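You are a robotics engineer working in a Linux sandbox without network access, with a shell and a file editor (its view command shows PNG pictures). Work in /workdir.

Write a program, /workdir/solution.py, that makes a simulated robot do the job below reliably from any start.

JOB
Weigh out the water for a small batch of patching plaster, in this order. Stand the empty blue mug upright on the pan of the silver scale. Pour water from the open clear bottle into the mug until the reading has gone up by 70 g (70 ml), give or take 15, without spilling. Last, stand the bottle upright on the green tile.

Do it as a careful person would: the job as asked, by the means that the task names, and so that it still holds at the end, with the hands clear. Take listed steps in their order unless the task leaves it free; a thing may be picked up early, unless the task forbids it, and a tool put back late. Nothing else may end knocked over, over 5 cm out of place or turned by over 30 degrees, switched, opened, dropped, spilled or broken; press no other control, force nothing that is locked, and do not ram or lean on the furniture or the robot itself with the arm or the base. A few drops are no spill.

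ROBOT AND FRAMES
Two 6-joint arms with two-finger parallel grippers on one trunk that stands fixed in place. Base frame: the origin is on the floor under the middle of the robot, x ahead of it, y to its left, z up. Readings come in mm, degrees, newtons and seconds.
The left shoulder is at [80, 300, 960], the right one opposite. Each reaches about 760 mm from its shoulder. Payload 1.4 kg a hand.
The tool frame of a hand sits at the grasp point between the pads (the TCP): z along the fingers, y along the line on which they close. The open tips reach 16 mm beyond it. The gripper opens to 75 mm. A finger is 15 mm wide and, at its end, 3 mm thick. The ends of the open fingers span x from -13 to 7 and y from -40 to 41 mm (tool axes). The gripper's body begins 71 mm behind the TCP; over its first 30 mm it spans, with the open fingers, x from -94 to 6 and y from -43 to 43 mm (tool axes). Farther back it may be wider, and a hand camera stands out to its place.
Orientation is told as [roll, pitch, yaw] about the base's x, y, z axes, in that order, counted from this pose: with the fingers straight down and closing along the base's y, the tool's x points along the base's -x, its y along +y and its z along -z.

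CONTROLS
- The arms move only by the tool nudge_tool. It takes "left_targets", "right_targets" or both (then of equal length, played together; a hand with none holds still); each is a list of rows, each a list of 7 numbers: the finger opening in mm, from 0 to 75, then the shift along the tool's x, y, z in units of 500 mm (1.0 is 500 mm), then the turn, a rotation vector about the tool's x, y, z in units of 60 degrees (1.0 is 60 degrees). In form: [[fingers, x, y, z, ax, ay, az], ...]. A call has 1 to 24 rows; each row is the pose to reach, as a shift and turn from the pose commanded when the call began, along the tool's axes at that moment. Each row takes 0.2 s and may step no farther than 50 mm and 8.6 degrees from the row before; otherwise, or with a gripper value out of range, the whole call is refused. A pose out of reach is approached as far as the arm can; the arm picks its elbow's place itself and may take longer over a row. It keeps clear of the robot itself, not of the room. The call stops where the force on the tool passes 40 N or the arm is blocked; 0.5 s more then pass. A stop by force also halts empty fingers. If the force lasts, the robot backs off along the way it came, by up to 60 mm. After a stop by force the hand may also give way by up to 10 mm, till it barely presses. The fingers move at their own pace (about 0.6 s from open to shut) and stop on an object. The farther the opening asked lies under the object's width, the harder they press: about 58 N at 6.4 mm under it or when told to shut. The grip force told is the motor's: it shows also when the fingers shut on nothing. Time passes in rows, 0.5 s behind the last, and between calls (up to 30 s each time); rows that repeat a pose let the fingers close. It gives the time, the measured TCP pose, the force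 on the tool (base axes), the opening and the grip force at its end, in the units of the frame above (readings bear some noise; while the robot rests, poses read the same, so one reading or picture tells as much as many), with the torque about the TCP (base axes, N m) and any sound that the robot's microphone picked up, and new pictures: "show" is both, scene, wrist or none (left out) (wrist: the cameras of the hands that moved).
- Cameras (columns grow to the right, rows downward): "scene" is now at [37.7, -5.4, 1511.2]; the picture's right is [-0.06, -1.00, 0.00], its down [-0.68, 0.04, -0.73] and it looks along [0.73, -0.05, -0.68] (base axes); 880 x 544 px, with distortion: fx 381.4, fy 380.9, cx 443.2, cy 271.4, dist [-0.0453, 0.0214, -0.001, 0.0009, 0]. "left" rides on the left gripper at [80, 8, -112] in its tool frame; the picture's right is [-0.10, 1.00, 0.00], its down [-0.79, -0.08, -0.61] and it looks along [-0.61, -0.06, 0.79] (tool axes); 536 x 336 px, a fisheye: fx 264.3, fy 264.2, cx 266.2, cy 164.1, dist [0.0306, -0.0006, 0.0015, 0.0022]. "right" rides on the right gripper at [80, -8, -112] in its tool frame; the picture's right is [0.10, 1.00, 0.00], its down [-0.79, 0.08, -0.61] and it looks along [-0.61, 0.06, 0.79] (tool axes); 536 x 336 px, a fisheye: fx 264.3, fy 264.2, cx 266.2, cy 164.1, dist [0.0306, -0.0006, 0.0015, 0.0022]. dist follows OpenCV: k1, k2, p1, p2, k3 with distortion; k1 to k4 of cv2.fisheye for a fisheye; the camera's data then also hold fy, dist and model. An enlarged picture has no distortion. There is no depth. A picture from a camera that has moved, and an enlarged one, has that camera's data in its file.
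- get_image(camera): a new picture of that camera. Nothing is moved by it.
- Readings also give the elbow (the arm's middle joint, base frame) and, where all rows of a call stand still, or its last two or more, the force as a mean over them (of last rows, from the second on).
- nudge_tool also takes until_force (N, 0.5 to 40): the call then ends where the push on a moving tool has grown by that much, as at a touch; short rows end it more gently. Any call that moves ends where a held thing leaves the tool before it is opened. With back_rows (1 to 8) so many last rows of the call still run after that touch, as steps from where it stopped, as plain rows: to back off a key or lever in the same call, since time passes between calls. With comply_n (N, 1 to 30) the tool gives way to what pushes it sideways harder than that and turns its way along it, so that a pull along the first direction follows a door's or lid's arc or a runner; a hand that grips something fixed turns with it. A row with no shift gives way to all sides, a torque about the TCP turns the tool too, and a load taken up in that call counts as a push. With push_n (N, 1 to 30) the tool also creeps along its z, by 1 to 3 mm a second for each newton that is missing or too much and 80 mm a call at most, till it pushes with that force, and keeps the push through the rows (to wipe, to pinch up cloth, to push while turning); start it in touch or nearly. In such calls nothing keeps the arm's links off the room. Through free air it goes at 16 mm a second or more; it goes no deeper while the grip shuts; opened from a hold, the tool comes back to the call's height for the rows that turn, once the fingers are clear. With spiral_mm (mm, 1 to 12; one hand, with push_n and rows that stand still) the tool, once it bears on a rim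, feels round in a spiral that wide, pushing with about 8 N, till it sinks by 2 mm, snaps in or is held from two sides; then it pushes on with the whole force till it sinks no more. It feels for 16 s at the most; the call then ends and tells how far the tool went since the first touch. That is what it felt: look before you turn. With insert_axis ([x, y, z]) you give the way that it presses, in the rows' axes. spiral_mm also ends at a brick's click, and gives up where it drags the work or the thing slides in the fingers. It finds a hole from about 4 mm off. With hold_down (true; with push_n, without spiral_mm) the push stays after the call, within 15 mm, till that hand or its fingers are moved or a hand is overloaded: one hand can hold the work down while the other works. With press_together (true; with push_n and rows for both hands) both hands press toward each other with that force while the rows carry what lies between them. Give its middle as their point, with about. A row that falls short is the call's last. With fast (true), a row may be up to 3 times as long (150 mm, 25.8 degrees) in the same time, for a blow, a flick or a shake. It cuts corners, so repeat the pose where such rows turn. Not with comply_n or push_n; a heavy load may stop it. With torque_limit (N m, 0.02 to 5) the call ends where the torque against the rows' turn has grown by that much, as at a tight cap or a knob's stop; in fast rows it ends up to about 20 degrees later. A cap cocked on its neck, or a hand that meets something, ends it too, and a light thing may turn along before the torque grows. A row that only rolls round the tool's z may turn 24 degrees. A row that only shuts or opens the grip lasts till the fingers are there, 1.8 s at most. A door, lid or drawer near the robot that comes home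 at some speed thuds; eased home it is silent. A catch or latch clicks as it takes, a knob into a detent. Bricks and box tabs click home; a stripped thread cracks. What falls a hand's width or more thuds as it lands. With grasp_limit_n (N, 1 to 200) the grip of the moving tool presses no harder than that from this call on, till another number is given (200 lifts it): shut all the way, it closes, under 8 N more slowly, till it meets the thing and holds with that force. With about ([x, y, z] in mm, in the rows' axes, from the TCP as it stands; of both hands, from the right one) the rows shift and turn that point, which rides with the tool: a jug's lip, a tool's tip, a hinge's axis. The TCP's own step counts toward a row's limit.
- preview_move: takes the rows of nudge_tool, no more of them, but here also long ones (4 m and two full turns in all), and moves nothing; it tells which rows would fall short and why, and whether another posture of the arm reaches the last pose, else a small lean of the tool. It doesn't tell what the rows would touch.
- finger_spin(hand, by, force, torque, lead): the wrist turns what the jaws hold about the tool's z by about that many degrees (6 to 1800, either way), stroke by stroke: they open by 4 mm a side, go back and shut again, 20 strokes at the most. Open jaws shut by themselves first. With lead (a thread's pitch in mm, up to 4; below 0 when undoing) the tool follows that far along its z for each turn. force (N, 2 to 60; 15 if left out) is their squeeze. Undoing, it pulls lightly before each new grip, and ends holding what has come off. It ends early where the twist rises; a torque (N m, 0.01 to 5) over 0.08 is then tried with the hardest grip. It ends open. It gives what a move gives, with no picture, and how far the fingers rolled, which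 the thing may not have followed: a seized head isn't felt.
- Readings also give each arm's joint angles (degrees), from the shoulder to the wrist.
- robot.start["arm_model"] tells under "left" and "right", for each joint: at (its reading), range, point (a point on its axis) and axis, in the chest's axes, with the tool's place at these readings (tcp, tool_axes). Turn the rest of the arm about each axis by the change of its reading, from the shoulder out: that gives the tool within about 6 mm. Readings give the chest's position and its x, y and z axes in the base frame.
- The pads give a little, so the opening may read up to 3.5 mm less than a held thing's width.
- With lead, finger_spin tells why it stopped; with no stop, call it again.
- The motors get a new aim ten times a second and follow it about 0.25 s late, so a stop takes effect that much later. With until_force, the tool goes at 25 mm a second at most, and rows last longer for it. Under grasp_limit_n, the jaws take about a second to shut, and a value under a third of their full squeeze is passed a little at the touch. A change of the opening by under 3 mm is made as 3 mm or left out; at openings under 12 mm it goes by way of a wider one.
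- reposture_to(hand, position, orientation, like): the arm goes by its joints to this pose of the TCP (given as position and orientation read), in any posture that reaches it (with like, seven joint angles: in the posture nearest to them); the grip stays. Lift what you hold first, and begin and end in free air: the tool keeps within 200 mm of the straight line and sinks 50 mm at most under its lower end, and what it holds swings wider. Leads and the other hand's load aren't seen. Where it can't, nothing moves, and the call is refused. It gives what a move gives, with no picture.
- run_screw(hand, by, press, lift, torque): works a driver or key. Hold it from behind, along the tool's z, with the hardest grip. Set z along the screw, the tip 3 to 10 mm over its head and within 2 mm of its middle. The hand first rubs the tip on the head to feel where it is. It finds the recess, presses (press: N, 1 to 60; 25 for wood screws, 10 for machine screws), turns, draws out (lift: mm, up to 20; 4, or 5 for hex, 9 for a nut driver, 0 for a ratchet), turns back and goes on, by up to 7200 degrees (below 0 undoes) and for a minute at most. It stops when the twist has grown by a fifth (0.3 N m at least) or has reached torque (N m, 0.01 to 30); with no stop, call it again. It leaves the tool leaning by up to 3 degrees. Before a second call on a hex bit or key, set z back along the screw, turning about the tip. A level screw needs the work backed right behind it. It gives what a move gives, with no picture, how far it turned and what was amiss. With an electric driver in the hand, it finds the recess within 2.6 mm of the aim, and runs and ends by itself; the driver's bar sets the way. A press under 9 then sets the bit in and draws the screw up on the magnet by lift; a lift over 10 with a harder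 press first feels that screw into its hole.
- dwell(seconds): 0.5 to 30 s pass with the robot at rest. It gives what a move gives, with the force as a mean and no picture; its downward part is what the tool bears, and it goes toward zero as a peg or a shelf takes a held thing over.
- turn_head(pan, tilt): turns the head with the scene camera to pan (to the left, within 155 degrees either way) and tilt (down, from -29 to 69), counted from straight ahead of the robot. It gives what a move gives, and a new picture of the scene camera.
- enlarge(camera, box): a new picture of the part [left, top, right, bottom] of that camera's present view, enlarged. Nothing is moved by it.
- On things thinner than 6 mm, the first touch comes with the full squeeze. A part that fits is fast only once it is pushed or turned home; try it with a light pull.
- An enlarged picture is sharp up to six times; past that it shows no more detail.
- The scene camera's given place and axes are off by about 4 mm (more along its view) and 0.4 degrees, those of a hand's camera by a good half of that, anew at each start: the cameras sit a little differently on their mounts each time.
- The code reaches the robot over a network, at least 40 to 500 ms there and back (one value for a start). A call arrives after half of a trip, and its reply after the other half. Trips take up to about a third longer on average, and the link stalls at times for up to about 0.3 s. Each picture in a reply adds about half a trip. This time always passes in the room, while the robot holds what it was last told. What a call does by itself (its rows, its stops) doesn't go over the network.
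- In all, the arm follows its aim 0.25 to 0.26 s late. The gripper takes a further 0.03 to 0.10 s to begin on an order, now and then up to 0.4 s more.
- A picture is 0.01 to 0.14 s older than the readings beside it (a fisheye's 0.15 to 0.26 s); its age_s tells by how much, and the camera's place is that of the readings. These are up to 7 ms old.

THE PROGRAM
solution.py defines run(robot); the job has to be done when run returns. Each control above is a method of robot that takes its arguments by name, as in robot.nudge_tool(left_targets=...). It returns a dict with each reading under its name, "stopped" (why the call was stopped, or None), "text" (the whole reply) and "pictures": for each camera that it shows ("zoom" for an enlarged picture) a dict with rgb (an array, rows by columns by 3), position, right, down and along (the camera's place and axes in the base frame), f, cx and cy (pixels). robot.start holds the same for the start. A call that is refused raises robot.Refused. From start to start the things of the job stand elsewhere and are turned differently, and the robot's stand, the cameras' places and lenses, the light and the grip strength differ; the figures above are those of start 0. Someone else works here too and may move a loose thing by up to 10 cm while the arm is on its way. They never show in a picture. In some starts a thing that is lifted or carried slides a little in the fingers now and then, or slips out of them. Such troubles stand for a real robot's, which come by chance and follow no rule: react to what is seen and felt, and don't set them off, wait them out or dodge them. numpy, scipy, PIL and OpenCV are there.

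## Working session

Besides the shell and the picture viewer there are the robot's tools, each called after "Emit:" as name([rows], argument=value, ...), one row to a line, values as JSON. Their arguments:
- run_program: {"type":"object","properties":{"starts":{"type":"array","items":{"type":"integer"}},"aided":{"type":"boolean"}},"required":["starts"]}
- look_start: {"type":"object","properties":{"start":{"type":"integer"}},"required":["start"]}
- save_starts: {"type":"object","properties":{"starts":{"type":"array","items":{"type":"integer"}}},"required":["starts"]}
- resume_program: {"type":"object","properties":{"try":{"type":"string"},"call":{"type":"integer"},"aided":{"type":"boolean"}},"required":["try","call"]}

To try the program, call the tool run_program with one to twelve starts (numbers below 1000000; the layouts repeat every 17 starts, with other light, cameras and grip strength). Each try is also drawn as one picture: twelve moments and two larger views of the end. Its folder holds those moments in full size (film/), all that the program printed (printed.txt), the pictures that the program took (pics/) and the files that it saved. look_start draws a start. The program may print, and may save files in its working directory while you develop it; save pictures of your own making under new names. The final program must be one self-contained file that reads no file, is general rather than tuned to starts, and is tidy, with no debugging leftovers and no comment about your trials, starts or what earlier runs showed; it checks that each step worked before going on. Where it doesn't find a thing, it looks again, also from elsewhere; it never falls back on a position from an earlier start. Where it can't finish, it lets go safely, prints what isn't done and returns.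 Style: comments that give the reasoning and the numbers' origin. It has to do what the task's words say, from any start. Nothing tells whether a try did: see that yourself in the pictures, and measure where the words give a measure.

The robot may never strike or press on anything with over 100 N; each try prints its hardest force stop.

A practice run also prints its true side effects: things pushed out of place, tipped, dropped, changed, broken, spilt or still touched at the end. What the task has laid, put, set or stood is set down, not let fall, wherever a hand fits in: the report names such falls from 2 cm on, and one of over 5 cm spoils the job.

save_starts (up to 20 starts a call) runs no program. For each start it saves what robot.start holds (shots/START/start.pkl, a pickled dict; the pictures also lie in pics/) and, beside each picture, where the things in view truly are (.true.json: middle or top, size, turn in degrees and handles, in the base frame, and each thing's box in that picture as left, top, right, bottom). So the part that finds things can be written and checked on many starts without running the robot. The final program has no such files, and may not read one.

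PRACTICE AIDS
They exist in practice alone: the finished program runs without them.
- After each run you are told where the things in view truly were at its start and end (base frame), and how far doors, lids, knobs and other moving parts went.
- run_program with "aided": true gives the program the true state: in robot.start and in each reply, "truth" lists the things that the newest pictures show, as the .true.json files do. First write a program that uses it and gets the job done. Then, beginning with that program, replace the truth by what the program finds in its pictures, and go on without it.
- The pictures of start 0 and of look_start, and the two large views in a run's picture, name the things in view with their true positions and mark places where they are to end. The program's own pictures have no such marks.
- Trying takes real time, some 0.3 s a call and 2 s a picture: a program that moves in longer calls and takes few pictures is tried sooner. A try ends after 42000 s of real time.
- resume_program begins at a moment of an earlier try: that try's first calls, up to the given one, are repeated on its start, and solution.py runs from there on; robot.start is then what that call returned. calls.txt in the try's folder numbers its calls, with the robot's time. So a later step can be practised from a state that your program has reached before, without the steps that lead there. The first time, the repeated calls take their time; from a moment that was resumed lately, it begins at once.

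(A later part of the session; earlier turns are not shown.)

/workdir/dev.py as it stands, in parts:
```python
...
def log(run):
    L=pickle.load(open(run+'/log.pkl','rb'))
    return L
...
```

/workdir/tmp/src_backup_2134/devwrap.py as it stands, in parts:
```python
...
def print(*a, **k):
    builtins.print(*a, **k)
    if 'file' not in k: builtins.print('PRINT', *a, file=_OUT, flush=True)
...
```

Emit:
run_program(starts=[128,157,147,117,104,114,109,120], aided=true)

```text
start 128: the program ran to its end; ended at 243 s after 237 calls; force stops 0; side effects: none; picture: runs/014_start128/film.png
truly, at the start (base frame, mm): mug middle [545.0, 260.0, 942.0], turned -173.0 degrees; tint scale pan top [638.0, 112.0, 913.0], turned -90.0 degrees; water bottle middle [724.0, -185.0, 991.0], turned 88.0 degrees; wall tile middle [529.0, -53.0, 899.0], turned 170.0 degrees; small mixing paddle middle [597.0, -338.0, 908.0], turned -90.0 degrees; water bottle cap middle [600.0, -188.0, 901.0], turned -90.0 degrees; tint scale tare button middle [534.0, 57.0, 914.0], slid to -0.0 (shut 0.0, open 2.0); tint scale middle [620.0, 112.0, 904.0], turned -90.0 degrees; right worktop cabinet top drawer middle [744.0, -520.0, 774.0], slid to 0.0 (shut 0.0, open 439.0); proud brass screw middle [820.0, -330.0, 948.0], slid to 0.0 (shut 0.0, open 21.0); proud black screw middle [820.0, -260.0, 948.0], slid to 0.0 (shut 0.0, open 21.0)
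truly, at the end (base frame, mm): mug middle [620.0, 106.0, 960.0], turned 170.0 degrees; tint scale pan top [638.0, 112.0, 913.0], turned -90.0 degrees; water bottle middle [525.0, -55.0, 999.0], turned 106.0 degrees; wall tile middle [529.0, -53.0, 899.0], turned 170.0 degrees; small mixing paddle middle [597.0, -338.0, 908.0], turned -90.0 degrees
truly, parts that move: tint scale tare button slides from 0 (shut) to 2 (open) mm: -0 at the start, -0 to -0 on the way, -0 at the end; right worktop cabinet top drawer slides from 0 (shut) to 439 (open) mm: 0 at the start, 0 to 0 on the way, 0 at the end; proud brass screw slides from 0 (shut) to 21 (open) mm: 0 at the start, 0 to 0 on the way, 0 at the end; proud black screw slides from 0 (shut) to 21 (open) mm: 0 at the start, 0 to 0 on the way, 0 at the end; middle worktop cabinet drawer slides from 0 (shut) to 439 (open) mm: 0 at the start, 0 to 0 on the way, 0 at the end; left worktop cabinet top drawer slides from 0 (shut) to 439 (open) mm: 0 at the start, 0 to 0 on the way, 0 at the end; moisture meter switch slides from 0 (shut) to 14 (open) mm: 0 at the start, 0 to 0 on the way, 0 at the end; cordless drill direction switch slides from 0 (shut) to 14 (open) mm: 0 at the start, 0 to 0 on the way, 0 at the end
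Looking afresh, because the mug isn't where it was seen.
Done: 74 g of water.

start 157: the program ran to its end; ended at 230 s after 315 calls; force stops 0; side effects: mug blue tipped; mug blue was dropped, not set down; picture: runs/014_start157/film.png
truly, at the start (base frame, mm): mug middle [556.0, 229.0, 942.0], turned 87.0 degrees; tint scale pan top [638.0, 14.0, 913.0], turned -90.0 degrees; water bottle middle [699.0, -151.0, 991.0], turned 20.0 degrees; wall tile middle [520.0, -176.0, 899.0], turned -90.0 degrees; water bottle cap middle [600.0, -286.0, 901.0], turned -90.0 degrees; small mixing paddle middle [597.0, -436.0, 908.0], turned -90.0 degrees; tint scale tare button middle [534.0, -41.0, 914.0], slid to -0.0 (shut 0.0, open 2.0); tint scale middle [620.0, 14.0, 904.0], turned -90.0 degrees; right worktop cabinet top drawer middle [744.0, -520.0, 774.0], slid to 0.0 (shut 0.0, open 439.0); middle worktop cabinet drawer middle [744.0, 85.0, 774.0], slid to 0.0 (shut 0.0, open 439.0); proud brass screw middle [820.0, -330.0, 948.0], slid to 0.0 (shut 0.0, open 21.0)
truly, at the end (base frame, mm): mug middle [621.0, 254.0, 926.0], turned 137.0 degrees; tint scale pan top [638.0, 14.0, 913.0], turned -90.0 degrees; water bottle middle [699.0, -151.0, 991.0], turned 20.0 degrees; wall tile middle [520.0, -176.0, 899.0], turned -90.0 degrees; small mixing paddle middle [597.0, -436.0, 908.0], turned -90.0 degrees
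truly, parts that move: tint scale tare button slides from 0 (shut) to 2 (open) mm: -0 at the start, -0 to -0 on the way, -0 at the end; right worktop cabinet top drawer slides from 0 (shut) to 439 (open) mm: 0 at the start, 0 to 0 on the way, 0 at the end; middle worktop cabinet drawer slides from 0 (shut) to 439 (open) mm: 0 at the start, 0 to 0 on the way, 0 at the end; proud brass screw slides from 0 (shut) to 21 (open) mm: 0 at the start, 0 to 0 on the way, 0 at the end
Looking afresh, because the left arm stopped: stopped in row 6 (left hand): the held thing left the tool; the commanded pose is now the measured one.
Looking afresh, because the mug isn't to be seen standing on the worktop.
Looking afresh, because the mug isn't to be seen standing on the worktop.
Looking afresh, because the mug isn't to be seen standing on the worktop.
Looking afresh, because the mug isn't to be seen standing on the worktop.
Looking afresh, because the mug isn't to be seen standing on the worktop.
Looking afresh, because the mug isn't to be seen standing on the worktop.
Looking afresh, because the mug isn't to be seen standing on the worktop.
Looking afresh, because the mug isn't to be seen standing on the worktop.
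Looking afresh, because the mug isn't to be seen standing on the worktop.
Looking afresh, because the mug isn't to be seen standing on the worktop.
Looking afresh, because the mug isn't to be seen standing on the worktop.
Looking afresh, because the mug isn't to be seen standing on the worktop.
Looking afresh, because the mug isn't to be seen standing on the worktop.
Not done: the mug isn't on the scale.

start 147: the program ran to its end; ended at 272 s after 237 calls; force stops 0; side effects: none; picture: runs/014_start147/film.png
truly, at the start (base frame, mm): mug middle [577.0, 213.0, 942.0], turned -21.0 degrees; tint scale pan top [667.0, 50.0, 913.0], turned -90.0 degrees; water bottle middle [718.0, -226.0, 991.0], turned 132.0 degrees; wall tile middle [513.0, -147.0, 899.0], turned 90.0 degrees; water bottle cap middle [629.0, -250.0, 901.0], turned -90.0 degrees; small mixing paddle middle [626.0, -400.0, 908.0], turned -90.0 degrees; tint scale tare button middle [563.0, -5.0, 914.0], slid to -0.0 (shut 0.0, open 2.0); tint scale middle [649.0, 50.0, 904.0], turned -90.0 degrees; right worktop cabinet top drawer middle [744.0, -520.0, 774.0], slid to 0.0 (shut 0.0, open 439.0); proud brass screw middle [820.0, -330.0, 948.0], slid to 0.0 (shut 0.0, open 21.0); middle worktop cabinet drawer middle [744.0, 85.0, 774.0], slid to 0.0 (shut 0.0, open 439.0); proud black screw middle [820.0, -260.0, 948.0], slid to 0.0 (shut 0.0, open 21.0)
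truly, at the end (base frame, mm): mug middle [686.0, 33.0, 960.0], turned -25.0 degrees; tint scale pan top [667.0, 50.0, 913.0], turned -90.0 degrees; water bottle middle [519.0, -147.0, 999.0], turned 139.0 degrees; wall tile middle [513.0, -147.0, 899.0], turned 90.0 degrees; small mixing paddle middle [626.0, -400.0, 908.0], turned -90.0 degrees
truly, parts that move: tint scale tare button slides from 0 (shut) to 2 (open) mm: -0 at the start, -0 to -0 on the way, -0 at the end; right worktop cabinet top drawer slides from 0 (shut) to 439 (open) mm: 0 at the start, 0 to 0 on the way, 0 at the end; proud brass screw slides from 0 (shut) to 21 (open) mm: 0 at the start, 0 to 0 on the way, 0 at the end; middle worktop cabinet drawer slides from 0 (shut) to 439 (open) mm: 0 at the start, 0 to 0 on the way, 0 at the end; proud black screw slides from 0 (shut) to 21 (open) mm: 0 at the start, 0 to 0 on the way, 0 at the end; moisture meter switch slides from 0 (shut) to 14 (open) mm: 0 at the start, 0 to 0 on the way, 0 at the end; sunk screw slides from 0 (shut) to 21 (open) mm: 18.9 at the start, 18.9 to 18.9 on the way, 18.9 at the end; cordless drill direction switch slides from 0 (shut) to 14 (open) mm: 0 at the start, 0 to 0 on the way, 0 at the end
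Done: 69 g of water.

start 117: the program ran to its end; ended at 168 s after 223 calls; force stops 0; side effects: none; picture: runs/014_start117/film.png
truly, at the start (base frame, mm): mug middle [543.0, 261.0, 942.0], turned 58.0 degrees; tint scale pan top [667.0, 50.0, 913.0], turned -90.0 degrees; water bottle middle [711.0, -116.0, 991.0], turned -90.0 degrees; wall tile middle [551.0, -195.0, 899.0], turned 87.0 degrees; water bottle cap middle [629.0, -250.0, 901.0], turned -90.0 degrees; small mixing paddle middle [626.0, -400.0, 908.0], turned -90.0 degrees; tint scale tare button middle [563.0, -5.0, 914.0], slid to -0.0 (shut 0.0, open 2.0); tint scale middle [649.0, 50.0, 904.0], turned -90.0 degrees; right worktop cabinet top drawer middle [744.0, -520.0, 774.0], slid to 0.0 (shut 0.0, open 439.0); proud brass screw middle [820.0, -330.0, 948.0], slid to 0.0 (shut 0.0, open 21.0)
truly, at the end (base frame, mm): mug middle [670.0, 55.0, 960.0], turned 34.0 degrees; tint scale pan top [667.0, 50.0, 913.0], turned -90.0 degrees; water bottle middle [549.0, -194.0, 999.0], turned -98.0 degrees; wall tile middle [551.0, -195.0, 899.0], turned 87.0 degrees; small mixing paddle middle [626.0, -400.0, 908.0], turned -90.0 degrees
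truly, parts that move: tint scale tare button slides from 0 (shut) to 2 (open) mm: -0 at the start, -0 to -0 on the way, -0 at the end; right worktop cabinet top drawer slides from 0 (shut) to 439 (open) mm: 0 at the start, 0 to 0 on the way, 0 at the end; proud brass screw slides from 0 (shut) to 21 (open) mm: 0 at the start, 0 to 0 on the way, 0 at the end; middle worktop cabinet drawer slides from 0 (shut) to 439 (open) mm: 0 at the start, 0 to 0 on the way, 0 at the end; proud black screw slides from 0 (shut) to 21 (open) mm: 0 at the start, 0 to 0 on the way, 0 at the end
Done: 70 g of water.

start 104: the program ran to its end; ended at 188 s after 224 calls; force stops 0; side effects: none; picture: runs/014_start104/film.png
truly, at the start (base frame, mm): mug middle [533.0, 178.0, 942.0], turned 24.0 degrees; tint scale pan top [638.0, -85.0, 913.0], turned -90.0 degrees; water bottle middle [688.0, -240.0, 991.0], turned 3.0 degrees; wall tile middle [579.0, -264.0, 899.0], turned -83.0 degrees; tint scale tare button middle [534.0, -140.0, 914.0], slid to -0.0 (shut 0.0, open 2.0); tint scale middle [620.0, -85.0, 904.0], turned -90.0 degrees; small mixing paddle middle [597.0, -535.0, 908.0], turned -90.0 degrees; middle worktop cabinet drawer middle [744.0, -115.0, 774.0], slid to 0.0 (shut 0.0, open 439.0); left worktop cabinet top drawer middle [743.0, 500.0, 773.0], slid to 0.0 (shut 0.0, open 439.0)
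truly, at the end (base frame, mm): mug middle [649.0, -75.0, 960.0], turned 16.0 degrees; tint scale pan top [638.0, -85.0, 913.0], turned -90.0 degrees; water bottle middle [580.0, -267.0, 999.0], turned 1.0 degrees; wall tile middle [579.0, -264.0, 899.0], turned -83.0 degrees; small mixing paddle middle [597.0, -535.0, 908.0], turned -90.0 degrees; water bottle cap middle [600.0, -385.0, 901.0], turned -90.0 degrees
truly, parts that move: tint scale tare button slides from 0 (shut) to 2 (open) mm: -0 at the start, -0 to -0 on the way, -0 at the end; middle worktop cabinet drawer slides from 0 (shut) to 439 (open) mm: 0 at the start, 0 to 0 on the way, 0 at the end; left worktop cabinet top drawer slides from 0 (shut) to 439 (open) mm: 0 at the start, 0 to 0 on the way, 0 at the end; proud black screw slides from 0 (shut) to 21 (open) mm: 0 at the start, 0 to 0 on the way, 0 at the end; moisture meter switch slides from 0 (shut) to 14 (open) mm: 0 at the start, 0 to 0 on the way, 0 at the end; proud brass screw slides from 0 (shut) to 21 (open) mm: 0 at the start, 0 to 0 on the way, 0 at the end
Looking afresh, because the mug isn't where it was seen.
Done: 70 g of water.

start 114: the program ran to its end; ended at 192 s after 232 calls; force stops 0; side effects: none; picture: runs/014_start114/film.png
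truly, at the start (base frame, mm): mug middle [491.0, 394.0, 942.0], turned 137.0 degrees; tint scale pan top [538.0, 102.0, 913.0], turned -90.0 degrees; water bottle middle [563.0, -40.0, 991.0], turned 162.0 degrees; wall tile middle [432.0, -169.0, 899.0], turned -90.0 degrees; small mixing paddle middle [497.0, -348.0, 908.0], turned -90.0 degrees; water bottle cap middle [500.0, -198.0, 901.0], turned -90.0 degrees; tint scale tare button middle [434.0, 47.0, 914.0], slid to -0.0 (shut 0.0, open 2.0); left worktop cabinet top drawer middle [643.0, 700.0, 773.0], slid to 0.0 (shut 0.0, open 439.0); right worktop cabinet top drawer middle [644.0, -520.0, 774.0], slid to 0.0 (shut 0.0, open 439.0); proud brass screw middle [720.0, -330.0, 948.0], slid to 0.0 (shut 0.0, open 21.0); proud black screw middle [720.0, -260.0, 948.0], slid to 0.0 (shut 0.0, open 21.0)
truly, at the end (base frame, mm): mug middle [536.0, 117.0, 960.0], turned 124.0 degrees; tint scale pan top [538.0, 102.0, 913.0], turned -90.0 degrees; water bottle middle [431.0, -168.0, 999.0], turned 150.0 degrees; wall tile middle [432.0, -169.0, 899.0], turned -90.0 degrees; small mixing paddle middle [497.0, -348.0, 908.0], turned -90.0 degrees; water bottle cap middle [500.0, -198.0, 901.0], turned -90.0 degrees
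truly, parts that move: tint scale tare button slides from 0 (shut) to 2 (open) mm: -0 at the start, -0 to -0 on the way, -0 at the end; left worktop cabinet top drawer slides from 0 (shut) to 439 (open) mm: 0 at the start, 0 to 0 on the way, 0 at the end; right worktop cabinet top drawer slides from 0 (shut) to 439 (open) mm: 0 at the start, 0 to 0 on the way, 0 at the end; proud brass screw slides from 0 (shut) to 21 (open) mm: 0 at the start, 0 to 0 on the way, 0 at the end; proud black screw slides from 0 (shut) to 21 (open) mm: 0 at the start, 0 to 0 on the way, 0 at the end; middle worktop cabinet drawer slides from 0 (shut) to 439 (open) mm: 0 at the start, 0 to 0 on the way, 0 at the end; moisture meter switch slides from 0 (shut) to 14 (open) mm: 0 at the start, 0 to 0 on the way, 0 at the end; sunk screw slides from 0 (shut) to 21 (open) mm: 18.9 at the start, 18.9 to 18.9 on the way, 18.9 at the end
Looking afresh, because the mug isn't where it was seen.
Done: 68 g of water.

start 109: the program ran to its end; ended at 202 s after 232 calls; force stops 0; side effects: none; picture: runs/014_start109/film.png
truly, at the start (base frame, mm): mug middle [586.0, 342.0, 942.0], turned -21.0 degrees; tint scale pan top [576.0, 50.0, 913.0], turned -90.0 degrees; water bottle middle [629.0, -121.0, 991.0], turned -110.0 degrees; wall tile middle [414.0, -209.0, 899.0], turned 83.0 degrees; water bottle cap middle [538.0, -250.0, 901.0], turned -90.0 degrees; small mixing paddle middle [535.0, -400.0, 908.0], turned -90.0 degrees; tint scale tare button middle [472.0, -5.0, 914.0], slid to -0.0 (shut 0.0, open 2.0); tint scale middle [558.0, 50.0, 904.0], turned -90.0 degrees; middle worktop cabinet drawer middle [644.0, 85.0, 774.0], slid to 0.0 (shut 0.0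, open 439.0); right worktop cabinet top drawer middle [644.0, -520.0, 774.0], slid to 0.0 (shut 0.0, open 439.0); proud brass screw middle [720.0, -330.0, 948.0], slid to 0.0 (shut 0.0, open 21.0); proud black screw middle [720.0, -260.0, 948.0], slid to 0.0 (shut 0.0, open 21.0); filled drywall patch middle [750.0, 320.0, 901.0], turned -86.0 degrees
truly, at the end (base frame, mm): mug middle [581.0, 29.0, 960.0], turned -70.0 degrees; tint scale pan top [576.0, 50.0, 913.0], turned -90.0 degrees; water bottle middle [416.0, -211.0, 999.0], turned -113.0 degrees; wall tile middle [414.0, -209.0, 899.0], turned 83.0 degrees; small mixing paddle middle [535.0, -400.0, 908.0], turned -90.0 degrees; water bottle cap middle [538.0, -250.0, 901.0], turned -90.0 degrees
truly, parts that move: tint scale tare button slides from 0 (shut) to 2 (open) mm: -0 at the start, -0 to -0 on the way, -0 at the end; middle worktop cabinet drawer slides from 0 (shut) to 439 (open) mm: 0 at the start, 0 to 0 on the way, 0 at the end; right worktop cabinet top drawer slides from 0 (shut) to 439 (open) mm: 0 at the start, 0 to 0 on the way, 0 at the end; proud brass screw slides from 0 (shut) to 21 (open) mm: 0 at the start, 0 to 0 on the way, 0 at the end; proud black screw slides from 0 (shut) to 21 (open) mm: 0 at the start, 0 to 0 on the way, 0 at the end; left worktop cabinet top drawer slides from 0 (shut) to 439 (open) mm: 0 at the start, 0 to 0 on the way, 0 at the end; moisture meter switch slides from 0 (shut) to 14 (open) mm: 0 at the start, 0 to 0 on the way, 0 at the end
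Looking afresh, because the mug isn't where it was seen.
Done: 68 g of water.

start 120: the program ran to its end; ended at 248 s after 211 calls; force stops 0; side effects: none; picture: runs/014_start120/film.png
truly, at the start (base frame, mm): mug middle [540.0, 207.0, 942.0], turned 155.0 degrees; tint scale pan top [638.0, 0.0, 913.0], turned -90.0 degrees; water bottle middle [675.0, -290.0, 991.0], turned 28.0 degrees; wall tile middle [499.0, -287.0, 899.0], turned -98.0 degrees; water bottle cap middle [600.0, -300.0, 901.0], turned -90.0 degrees; small mixing paddle middle [597.0, -450.0, 908.0], turned -90.0 degrees; tint scale tare button middle [534.0, -55.0, 914.0], slid to -0.0 (shut 0.0, open 2.0); tint scale middle [620.0, 0.0, 904.0], turned -90.0 degrees; proud black screw middle [820.0, -360.0, 948.0], slid to 0.0 (shut 0.0, open 21.0); proud brass screw middle [820.0, -430.0, 948.0], slid to 0.0 (shut 0.0, open 21.0)
truly, at the end (base frame, mm): mug middle [626.0, 6.0, 960.0], turned 149.0 degrees; tint scale pan top [638.0, 0.0, 913.0], turned -90.0 degrees; water bottle middle [504.0, -290.0, 999.0], turned 29.0 degrees; wall tile middle [499.0, -287.0, 899.0], turned -98.0 degrees; small mixing paddle middle [597.0, -450.0, 908.0], turned -90.0 degrees
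truly, parts that move: tint scale tare button slides from 0 (shut) to 2 (open) mm: -0 at the start, -0 to -0 on the way, -0 at the end; proud black screw slides from 0 (shut) to 21 (open) mm: 0 at the start, 0 to 0 on the way, 0 at the end; proud brass screw slides from 0 (shut) to 21 (open) mm: 0 at the start, 0 to 0 on the way, 0 at the end; middle worktop cabinet drawer slides from 0 (shut) to 439 (open) mm: 0 at the start, 0 to 0 on the way, 0 at the end; moisture meter switch slides from 0 (shut) to 14 (open) mm: 0 at the start, 0 to 0 on the way, 0 at the end; sunk screw slides from 0 (shut) to 21 (open) mm: 18.9 at the start, 18.9 to 18.9 on the way, 18.9 at the end; right worktop cabinet top drawer slides from 0 (shut) to 439 (open) mm: 0 at the start, 0 to 0 on the way, 0 at the end; cordless drill direction switch slides from 0 (shut) to 14 (open) mm: 0 at the start, 0 to 0 on the way, 0 at the end
Done: 70 g of water.
```

```bash
cd /workdir; python summ.py runs/014_* 2>&1 | grep -v "stops \[\]" | cut -c1-200 | grep "weigh\|lip\|mug-pan" | paste - - - | cut -c1-200; sed -n '/approach/,/PRINT/p' runs/014_start157/dev.txt | cut -c1-220 | tail -16 ; python - <<'EOF'
from lib import *
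L=log('runs/014_start157')
for l in L[16:34]: print(l['n'],l['t'],l['tag'][-40:],l['truth']['mug']['centre'],l['truth']['mug']['tilt'],l['truth']['mug']['yaw'],l['truth']['mug']['foot_top_z'])
EOF
ls runs/014_start157/film
```

```text
  lip [  6.1 -11.9  57.1] range [1.6 1.3 5.7]	  weigh [300, 300, 369, 370, 370, 370]	  mug-pan [-7.3  4.8] bottle-tile [  3.1   0.6 100. ]
  lip [  4.5 -13.6  56.7] range [1.7 1.6 5.7]	  weigh [300, 300, 369, 368, 368, 368]	  mug-pan [-1.5 -3.1] bottle-tile [ -1.7  -2.2 100. ]
  lip [  5.4 -12.4  57.5] range [1.6 1.6 4.4]	  weigh [300, 300, 368, 368, 368, 368]	  mug-pan [ 8.6 -0.8] bottle-tile [ -1.  -1. 100.]
  lip [  6.1 -16.2  63. ] range [0.9 1.5 9.3]	  weigh [300, 300, 371, 370, 370, 370]	  mug-pan [-12.8  -5.6] bottle-tile [  0.9   2.  100. ]
  lip [  2.7 -13.   59.6] range [1.3 1.6 7.7]	  weigh [300, 300, 370, 370, 370, 370]	  mug-pan [ 4.3 -3.8] bottle-tile [  2.3   5.4 100. ]
  lip [ 11.5 -12.9  58.7] range [ 2.2  2.  15.7]	  weigh [300, 300, 374, 374, 374, 374]	  mug-pan [ 0.7 -9.3] bottle-tile [  3.6   2.7 100. ]
  lip [  5.9 -14.3  57.3] range [3.1 1.9 9.3]	  weigh [300, 300, 369, 369, 369, 369]	  mug-pan [ 1.8 -9. ] bottle-tile [  0.  -6. 100.]
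  weigh []	  mug-pan [ -3.1 227. ] bottle-tile [-25. 179.  92.]	
    12 pick_mug/approach/look/zoom Mug [551.8 205.3 877.7] axis [5.2 2.5] tilt 5.8 q 0.93 err [  1.1  -2.6 -17. ] truetilt 0
13 t 22.3 next_step/pick_mug/approach/settle/move l 1 [ 532.3  178.3 1015.2] F [-2.7  2.1 -1.3] w 54.1 0.1 q [115.  -7.  92.   5.]
    14 pick_mug/approach/look/zoom Mug [551.6 205.3 877.7] axis [5.  2.5] tilt 5.6 q 0.97 err [  0.7  -2.7 -17. ] truetilt 0
15 t 24.3 next_step/pick_mug/approach/settle/move l 5 [550.5 173.1 976.3] F [-1.3  0.8  2.5] w 54.1 0.1 q [115. -13.  92.   5.]
16 t 25.2 next_step/pick_mug/approach/settle/move l 1 [551.5 172.8 972.1] F [ 0.  -0.3  1. ] w 54.1 0.0 q [116. -14.  92.   5.]
    17 pick_mug/approach/look/zoom Mug [555.  207.  879.3] axis [4.2 2.5] tilt 4.9 q 0.88 err [  3.5  -0.9 -15.4] truetilt 0
18 t 27.6 next_step/pick_mug/lift/fingers l 5 [553.  174.1 974.1] F [-0.3  0.8  1.5] w 7.7 50.1 q [116. -15.  92.   5.]
19 t 29.3 next_step/pick_mug/lift/bear l 5 [556.6 170.9 976.2] F [-5.7  1.  -0.7] w 7.7 49.8 q [117. -18.  92.   5.]
20 t 30.8 next_step/pick_mug/lift/move l 4 [556.  171.8 983.2] F [ 4.6 -1.1 -5.4] w 7.4 50.2 q [113. -12.  92.   5.]
    21 pick_mug/lift/insist_on_hold/check_hold/zoom Mug [554.7 198.9 888.1] axis [4.4 3.4] tilt 5.6 q 0.88 err [  4.   -0.3 -13.6] truetilt 1
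    22 place_mug/place/pan/keep_track/inspect/zoom Display [ 785.  -555.5  922. ] axis [-0.4 -0.1] tilt 0.4 q 0.41 err [ 251.  -569.5    9. ] truetilt 0
    22 place_mug/place/pan/keep_track/inspect/zoom Display [ 783.5 -558.6  923.3] axis [-0.2 -0. ] tilt 0.2 q 0.34 err [ 249.5 -572.6   10.3] truetilt 0
    23 place_mug/place/check_hold/zoom Mug [554.6 198.7 888.1] axis [4.6 3.5] tilt 5.8 q 0.89 err [  4.1  -0.4 -13.7] truetilt 1
24 t 34.1 next_step/place_mug/place/move l 24 [ 566.6  152.1 1060.6] F [ 0.7 -0.4 -0.1] w 0.0 36.4 q [102.  -3.  93.   4.]
  !! 24 stopped in row 6 (left hand): the held thing left the tool; the commanded pose is now the measured one []
PRINT Looking afresh, because the left arm stopped: stopped in row 6 (left hand): the held thing left the tool; the commanded pose is now the measured one.
17 25.2 next_step/pick_mug/approach/look/zoom [556.0, 229.0, 942.0] 0 87.0 [895.0, 990.0]
18 27.6 next_step/pick_mug/lift/fingers [551.0, 225.0, 943.0] 0 94.0 [895.0, 990.0]
19 29.3 next_step/pick_mug/lift/bear [555.0, 222.0, 943.0] 2 94.0 [894.0, 993.0]
20 30.8 next_step/pick_mug/lift/move [553.0, 221.0, 949.0] 1 94.0 [900.0, 998.0]
21 30.8 _mug/lift/insist_on_hold/check_hold/zoom [553.0, 221.0, 949.0] 1 94.0 [900.0, 998.0]
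22 30.8 ce_mug/place/pan/keep_track/inspect/zoom [553.0, 221.0, 949.0] 1 94.0 [900.0, 998.0]
23 30.8 ext_step/place_mug/place/check_hold/zoom [553.0, 221.0, 949.0] 1 94.0 [900.0, 998.0]
24 34.1 next_step/place_mug/place/move [621.0, 254.0, 926.0] 89 137.0 [864.0, 987.0]
25 36.0 next_step/stand_by/fingers [621.0, 254.0, 926.0] 89 137.0 [864.0, 987.0]
26 37.9 next_step/stand_by/withdraw/move [621.0, 254.0, 926.0] 89 137.0 [864.0, 987.0]
27 42.9 next_step/stand_by/withdraw/move [621.0, 254.0, 926.0] 89 137.0 [864.0, 987.0]
28 42.9 ext_step/mug_is_on_pan/find/inspect/zoom [621.0, 254.0, 926.0] 89 137.0 [864.0, 987.0]
29 44.4 next_step/mug_is_on_pan/find/point [621.0, 254.0, 926.0] 89 137.0 [864.0, 987.0]
30 44.4 _on_pan/find/spot/<genexpr>/inspect/zoom [621.0, 254.0, 926.0] 89 137.0 [864.0, 987.0]
31 44.4 ext_step/mug_is_on_pan/find/inspect/zoom [621.0, 254.0, 926.0] 89 137.0 [864.0, 987.0]
32 46.4 next_step/mug_is_on_pan/find/point [621.0, 254.0, 926.0] 89 137.0 [864.0, 987.0]
33 46.4 _on_pan/find/spot/<genexpr>/inspect/zoom [621.0, 254.0, 926.0] 89 137.0 [864.0, 987.0]
34 46.4 _on_pan/find/spot/<genexpr>/inspect/zoom [621.0, 254.0, 926.0] 89 137.0 [864.0, 987.0]
00_0s.png
01_31s.png
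02_61s.png
03_83s.png
04_111s.png
05_132s.png
06_161s.png
07_182s.png
08_196s.png
09_207s.png
10_221s.png
11_230s.png
```

```bash
cd /workdir && wc -l src/* && ls runs | tail -20 && head -c 6000 runs/014_start157/dev.txt
```

```text
   75 src/base.py
   58 src/devwrap.py
   29 src/exp1.py
   19 src/exp2.py
   33 src/exp3.py
  118 src/p1_geom.py
  371 src/p2_vision.py
  175 src/p3_robot.py
  480 src/p4_job.py
   11 src/p5_run.py
 1369 total
009_start8
009_start9
013_start11
013_start111
013_start113
013_start116
013_start122
013_start133
013_start139
013_start140
013_start145
013_start150
014_start104
014_start109
014_start114
014_start117
014_start120
014_start128
014_start147
014_start157
1 t 4.5 clear_the_view/move l 19 [ 271.7  511.7 1118.5] F [ 2.4 -0.3  4.2] w 74.9 0.0 q [108.  45.  90.   0.]
2 t 9.2 clear_the_view/move r 19 [ 271.1 -510.8 1119.3] F [-0.4 -0.3 -0.9] w 74.9 0.0 q [108.  45.  90.   0.]
    4 mug_is_on_pan/find/spot/<genexpr>/inspect/zoom Display [ 790.2 -559.4  917.9] axis [-0.2 -0.1] tilt 0.2 q 0.44 err [ 256.2 -573.4    4.9] truetilt 0
    4 mug_is_on_pan/find/spot/<genexpr>/inspect/zoom Display [ 823.2 -583.4  912.7] axis [-0.  0.] tilt 0.0 q 0.20 err [ 289.2 -597.4   -0.3] truetilt 0
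    4 mug_is_on_pan/find/spot/<genexpr>/inspect/zoom Display [ 792.4 -566.4  916.5] axis [-0.1 -0. ] tilt 0.1 q 0.40 err [ 258.4 -580.4    3.5] truetilt 0
    5 mug_is_on_pan/find/inspect/zoom Mug [ 894.2 -556.8  918.3] axis [0. 0.] tilt 0.0 q 0.00 err [ 339.1 -766.8   23.8] truetilt 0
    7 mug_is_on_pan/find/spot/<genexpr>/inspect/zoom Mug [556.9 206.9 897.5] axis [0.1 0.3] tilt 0.3 q 0.84 err [ 2.  -2.9  3. ] truetilt 0
8 t 17.4 next_step/pick_mug/move l 18 [ 444.6  230.1 1026.9] F [2.2 0.3 2.5] w 54.1 0.0 q [125.   9.  90.   0.]
    9 pick_mug/look/zoom Mug [551.2 203.8 874.2] axis [4.7 2.6] tilt 5.4 q 0.92 err [  0.1  -4.1 -20.5] truetilt 0
10 t 20.2 next_step/pick_mug/approach/settle/move l 9 [ 525.5  179.8 1005.6] F [0.8 1.  1.2] w 54.1 0.0 q [117.  -7.  92.   4.]
11 t 21.1 next_step/pick_mug/approach/settle/move l 1 [ 528.9  178.  1008.3] F [-5.7  1.9 -0.8] w 54.1 0.0 q [116.  -7.  92.   5.]
    12 pick_mug/approach/look/zoom Mug [551.8 205.3 877.7] axis [5.2 2.5] tilt 5.8 q 0.93 err [  1.1  -2.6 -17. ] truetilt 0
13 t 22.3 next_step/pick_mug/approach/settle/move l 1 [ 532.3  178.3 1015.2] F [-2.7  2.1 -1.3] w 54.1 0.1 q [115.  -7.  92.   5.]
    14 pick_mug/approach/look/zoom Mug [551.6 205.3 877.7] axis [5.  2.5] tilt 5.6 q 0.97 err [  0.7  -2.7 -17. ] truetilt 0
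15 t 24.3 next_step/pick_mug/approach/settle/move l 5 [550.5 173.1 976.3] F [-1.3  0.8  2.5] w 54.1 0.1 q [115. -13.  92.   5.]
16 t 25.2 next_step/pick_mug/approach/settle/move l 1 [551.5 172.8 972.1] F [ 0.  -0.3  1. ] w 54.1 0.0 q [116. -14.  92.   5.]
    17 pick_mug/approach/look/zoom Mug [555.  207.  879.3] axis [4.2 2.5] tilt 4.9 q 0.88 err [  3.5  -0.9 -15.4] truetilt 0
18 t 27.6 next_step/pick_mug/lift/fingers l 5 [553.  174.1 974.1] F [-0.3  0.8  1.5] w 7.7 50.1 q [116. -15.  92.   5.]
19 t 29.3 next_step/pick_mug/lift/bear l 5 [556.6 170.9 976.2] F [-5.7  1.  -0.7] w 7.7 49.8 q [117. -18.  92.   5.]
20 t 30.8 next_step/pick_mug/lift/move l 4 [556.  171.8 983.2] F [ 4.6 -1.1 -5.4] w 7.4 50.2 q [113. -12.  92.   5.]
    21 pick_mug/lift/insist_on_hold/check_hold/zoom Mug [554.7 198.9 888.1] axis [4.4 3.4] tilt 5.6 q 0.88 err [  4.   -0.3 -13.6] truetilt 1
    22 place_mug/place/pan/keep_track/inspect/zoom Display [ 785.  -555.5  922. ] axis [-0.4 -0.1] tilt 0.4 q 0.41 err [ 251.  -569.5    9. ] truetilt 0
    22 place_mug/place/pan/keep_track/inspect/zoom Display [ 783.5 -558.6  923.3] axis [-0.2 -0. ] tilt 0.2 q 0.34 err [ 249.5 -572.6   10.3] truetilt 0
    23 place_mug/place/check_hold/zoom Mug [554.6 198.7 888.1] axis [4.6 3.5] tilt 5.8 q 0.89 err [  4.1  -0.4 -13.7] truetilt 1
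24 t 34.1 next_step/place_mug/place/move l 24 [ 566.6  152.1 1060.6] F [ 0.7 -0.4 -0.1] w 0.0 36.4 q [102.  -3.  93.   4.]
  !! 24 stopped in row 6 (left hand): the held thing left the tool; the commanded pose is now the measured one []
PRINT Looking afresh, because the left arm stopped: stopped in row 6 (left hand): the held thing left the tool; the commanded pose is now the measured one.
25 t 36.0 next_step/stand_by/fingers l 5 [ 566.5  151.7 1060.6] F [-0.9  0.7 -0.6] w 40.0 0.1 q [102.  -3.  93.   4.]
26 t 37.9 next_step/stand_by/withdraw/move l 6 [ 567.7  151.7 1102.5] F [-0.5  0.7 -2.1] w 40.0 0.0 q [92.  8. 93.  4.]
27 t 42.9 next_step/stand_by/withdraw/move l 22 [ 271.1  510.9 1125.5] F [-1.3 -1.2 -4.5] w 40.0 0.0 q [107.  46.  89.   0.]
    28 mug_is_on_pan/find/inspect/zoom Display [ 778.1 -550.2  927.4] axis [-0.6 -0.1] tilt 0.6 q 0.40 err [ 244.1 -564.2   14.4] truetilt 0
    28 mug_is_on_pan/find/inspect/zoom Display [ 773.6 -551.8  930.3] axis [-0.2  0. ] tilt 0.2 q 0.29 err [ 239.6 -565.8   17.3] truetilt 0
    28 mug_is_on_pan/find/inspect/zoom Display [ 811.6 -575.6  921.7] axis [-0.  0.] tilt 0.0 q 0.21 err [ 277.6 -589.6    8.7] truetilt 0
    30 mug_is_on_pan/find/spot/<genexpr>/inspect/zoom Display [534.7   9.1 915.3] axis [0. 0.] tilt 0.0 q 1.00 err [ 0.7 -4.9  2.3] truetilt 0
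    30 mug_is_on_pan/find/spot/<genexpr>/inspect/zoom Display [534.7   9.1 915.3] axis [0. 0.] tilt 0.0 q 1.00 err [ 0.7 -4.9  2.3] truetilt 0
    30 mug_is_on_pan/find/spot/<genexpr>/inspect/zoom Display [490.8  -1.8 917.9] axis [0. 0.] tilt 0.0 q 0.00 err [-43.2 -15.8   4.9] truetilt 0
    31 mug_is_on_pan/find/inspect/zoom Mug [638.7   8.5 915.3] axis [0. 0.] tilt 0.0 q 0.00 err [   3.8 -232.6   36.8] truetilt 89
    33 mug_is_on_pan/find/spot/<genexpr>/inspect/zoom Mug [666.1 267.5 908.9] axis [0.2 0. ] tilt 0.2 q 0.25 err [31.3 26.5 30.4] truetilt 89
    34 mug_is_on_pan/find/spot/<genexpr>/inspect/zoom Mug [681.6 272.6 900.4] axis [0.  0.1] tilt 0.1 q 0.17 err [46.8 31.6 21.9] truetilt 89
    35 mug_is_on_pan/find/spot/<genexpr>/inspect/zoom Mug [680.2 277.7 899.3] axis [0.1 0.1] tilt 0.1 q 0.16 err [45.3 36.7 20.8] truetilt 89
    36 mug_is_on_pan/find/spot/<genexpr>/inspect/zoom Mug [656.4 258.7 905.1] axis [-0.2  0.1] tilt 0.2 q 0.21 err [21.3 17.7 26.6] truetilt 89
    38 mug_is_on_pan/find/spot/<genexpr>/inspect/zoom Mug [665.8 269.8 900.3] axis [-0.1  0. ] tilt 0.1 q 0.21 err [30.9 28.7 21.8] truetilt 89
    39 mug_is_on_pan/find/spot/<genexpr>/inspect/zoom Mug [684.  278.1 898. ] axis [ 0.1 -0. ] tilt 0.1 q 0.16 err [49.1 37.  19.5] truetilt 89
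    40 mug_is_on_pan/find/spot/<genexpr>/inspect/zoom Mug [672.6 272.3 905. ] axis [0.1 0.1] tilt 0.1 q 0.16 err [37.8 31.3 26.5] truetilt 89
    41 mug_is_on_pan/find/spot/<genexpr>/inspect/zoom Mug [ 819.4 -193.   902.3] axis [0.1 0. ] tilt 0.1 q 0.21 err [ 184.5 -4
```

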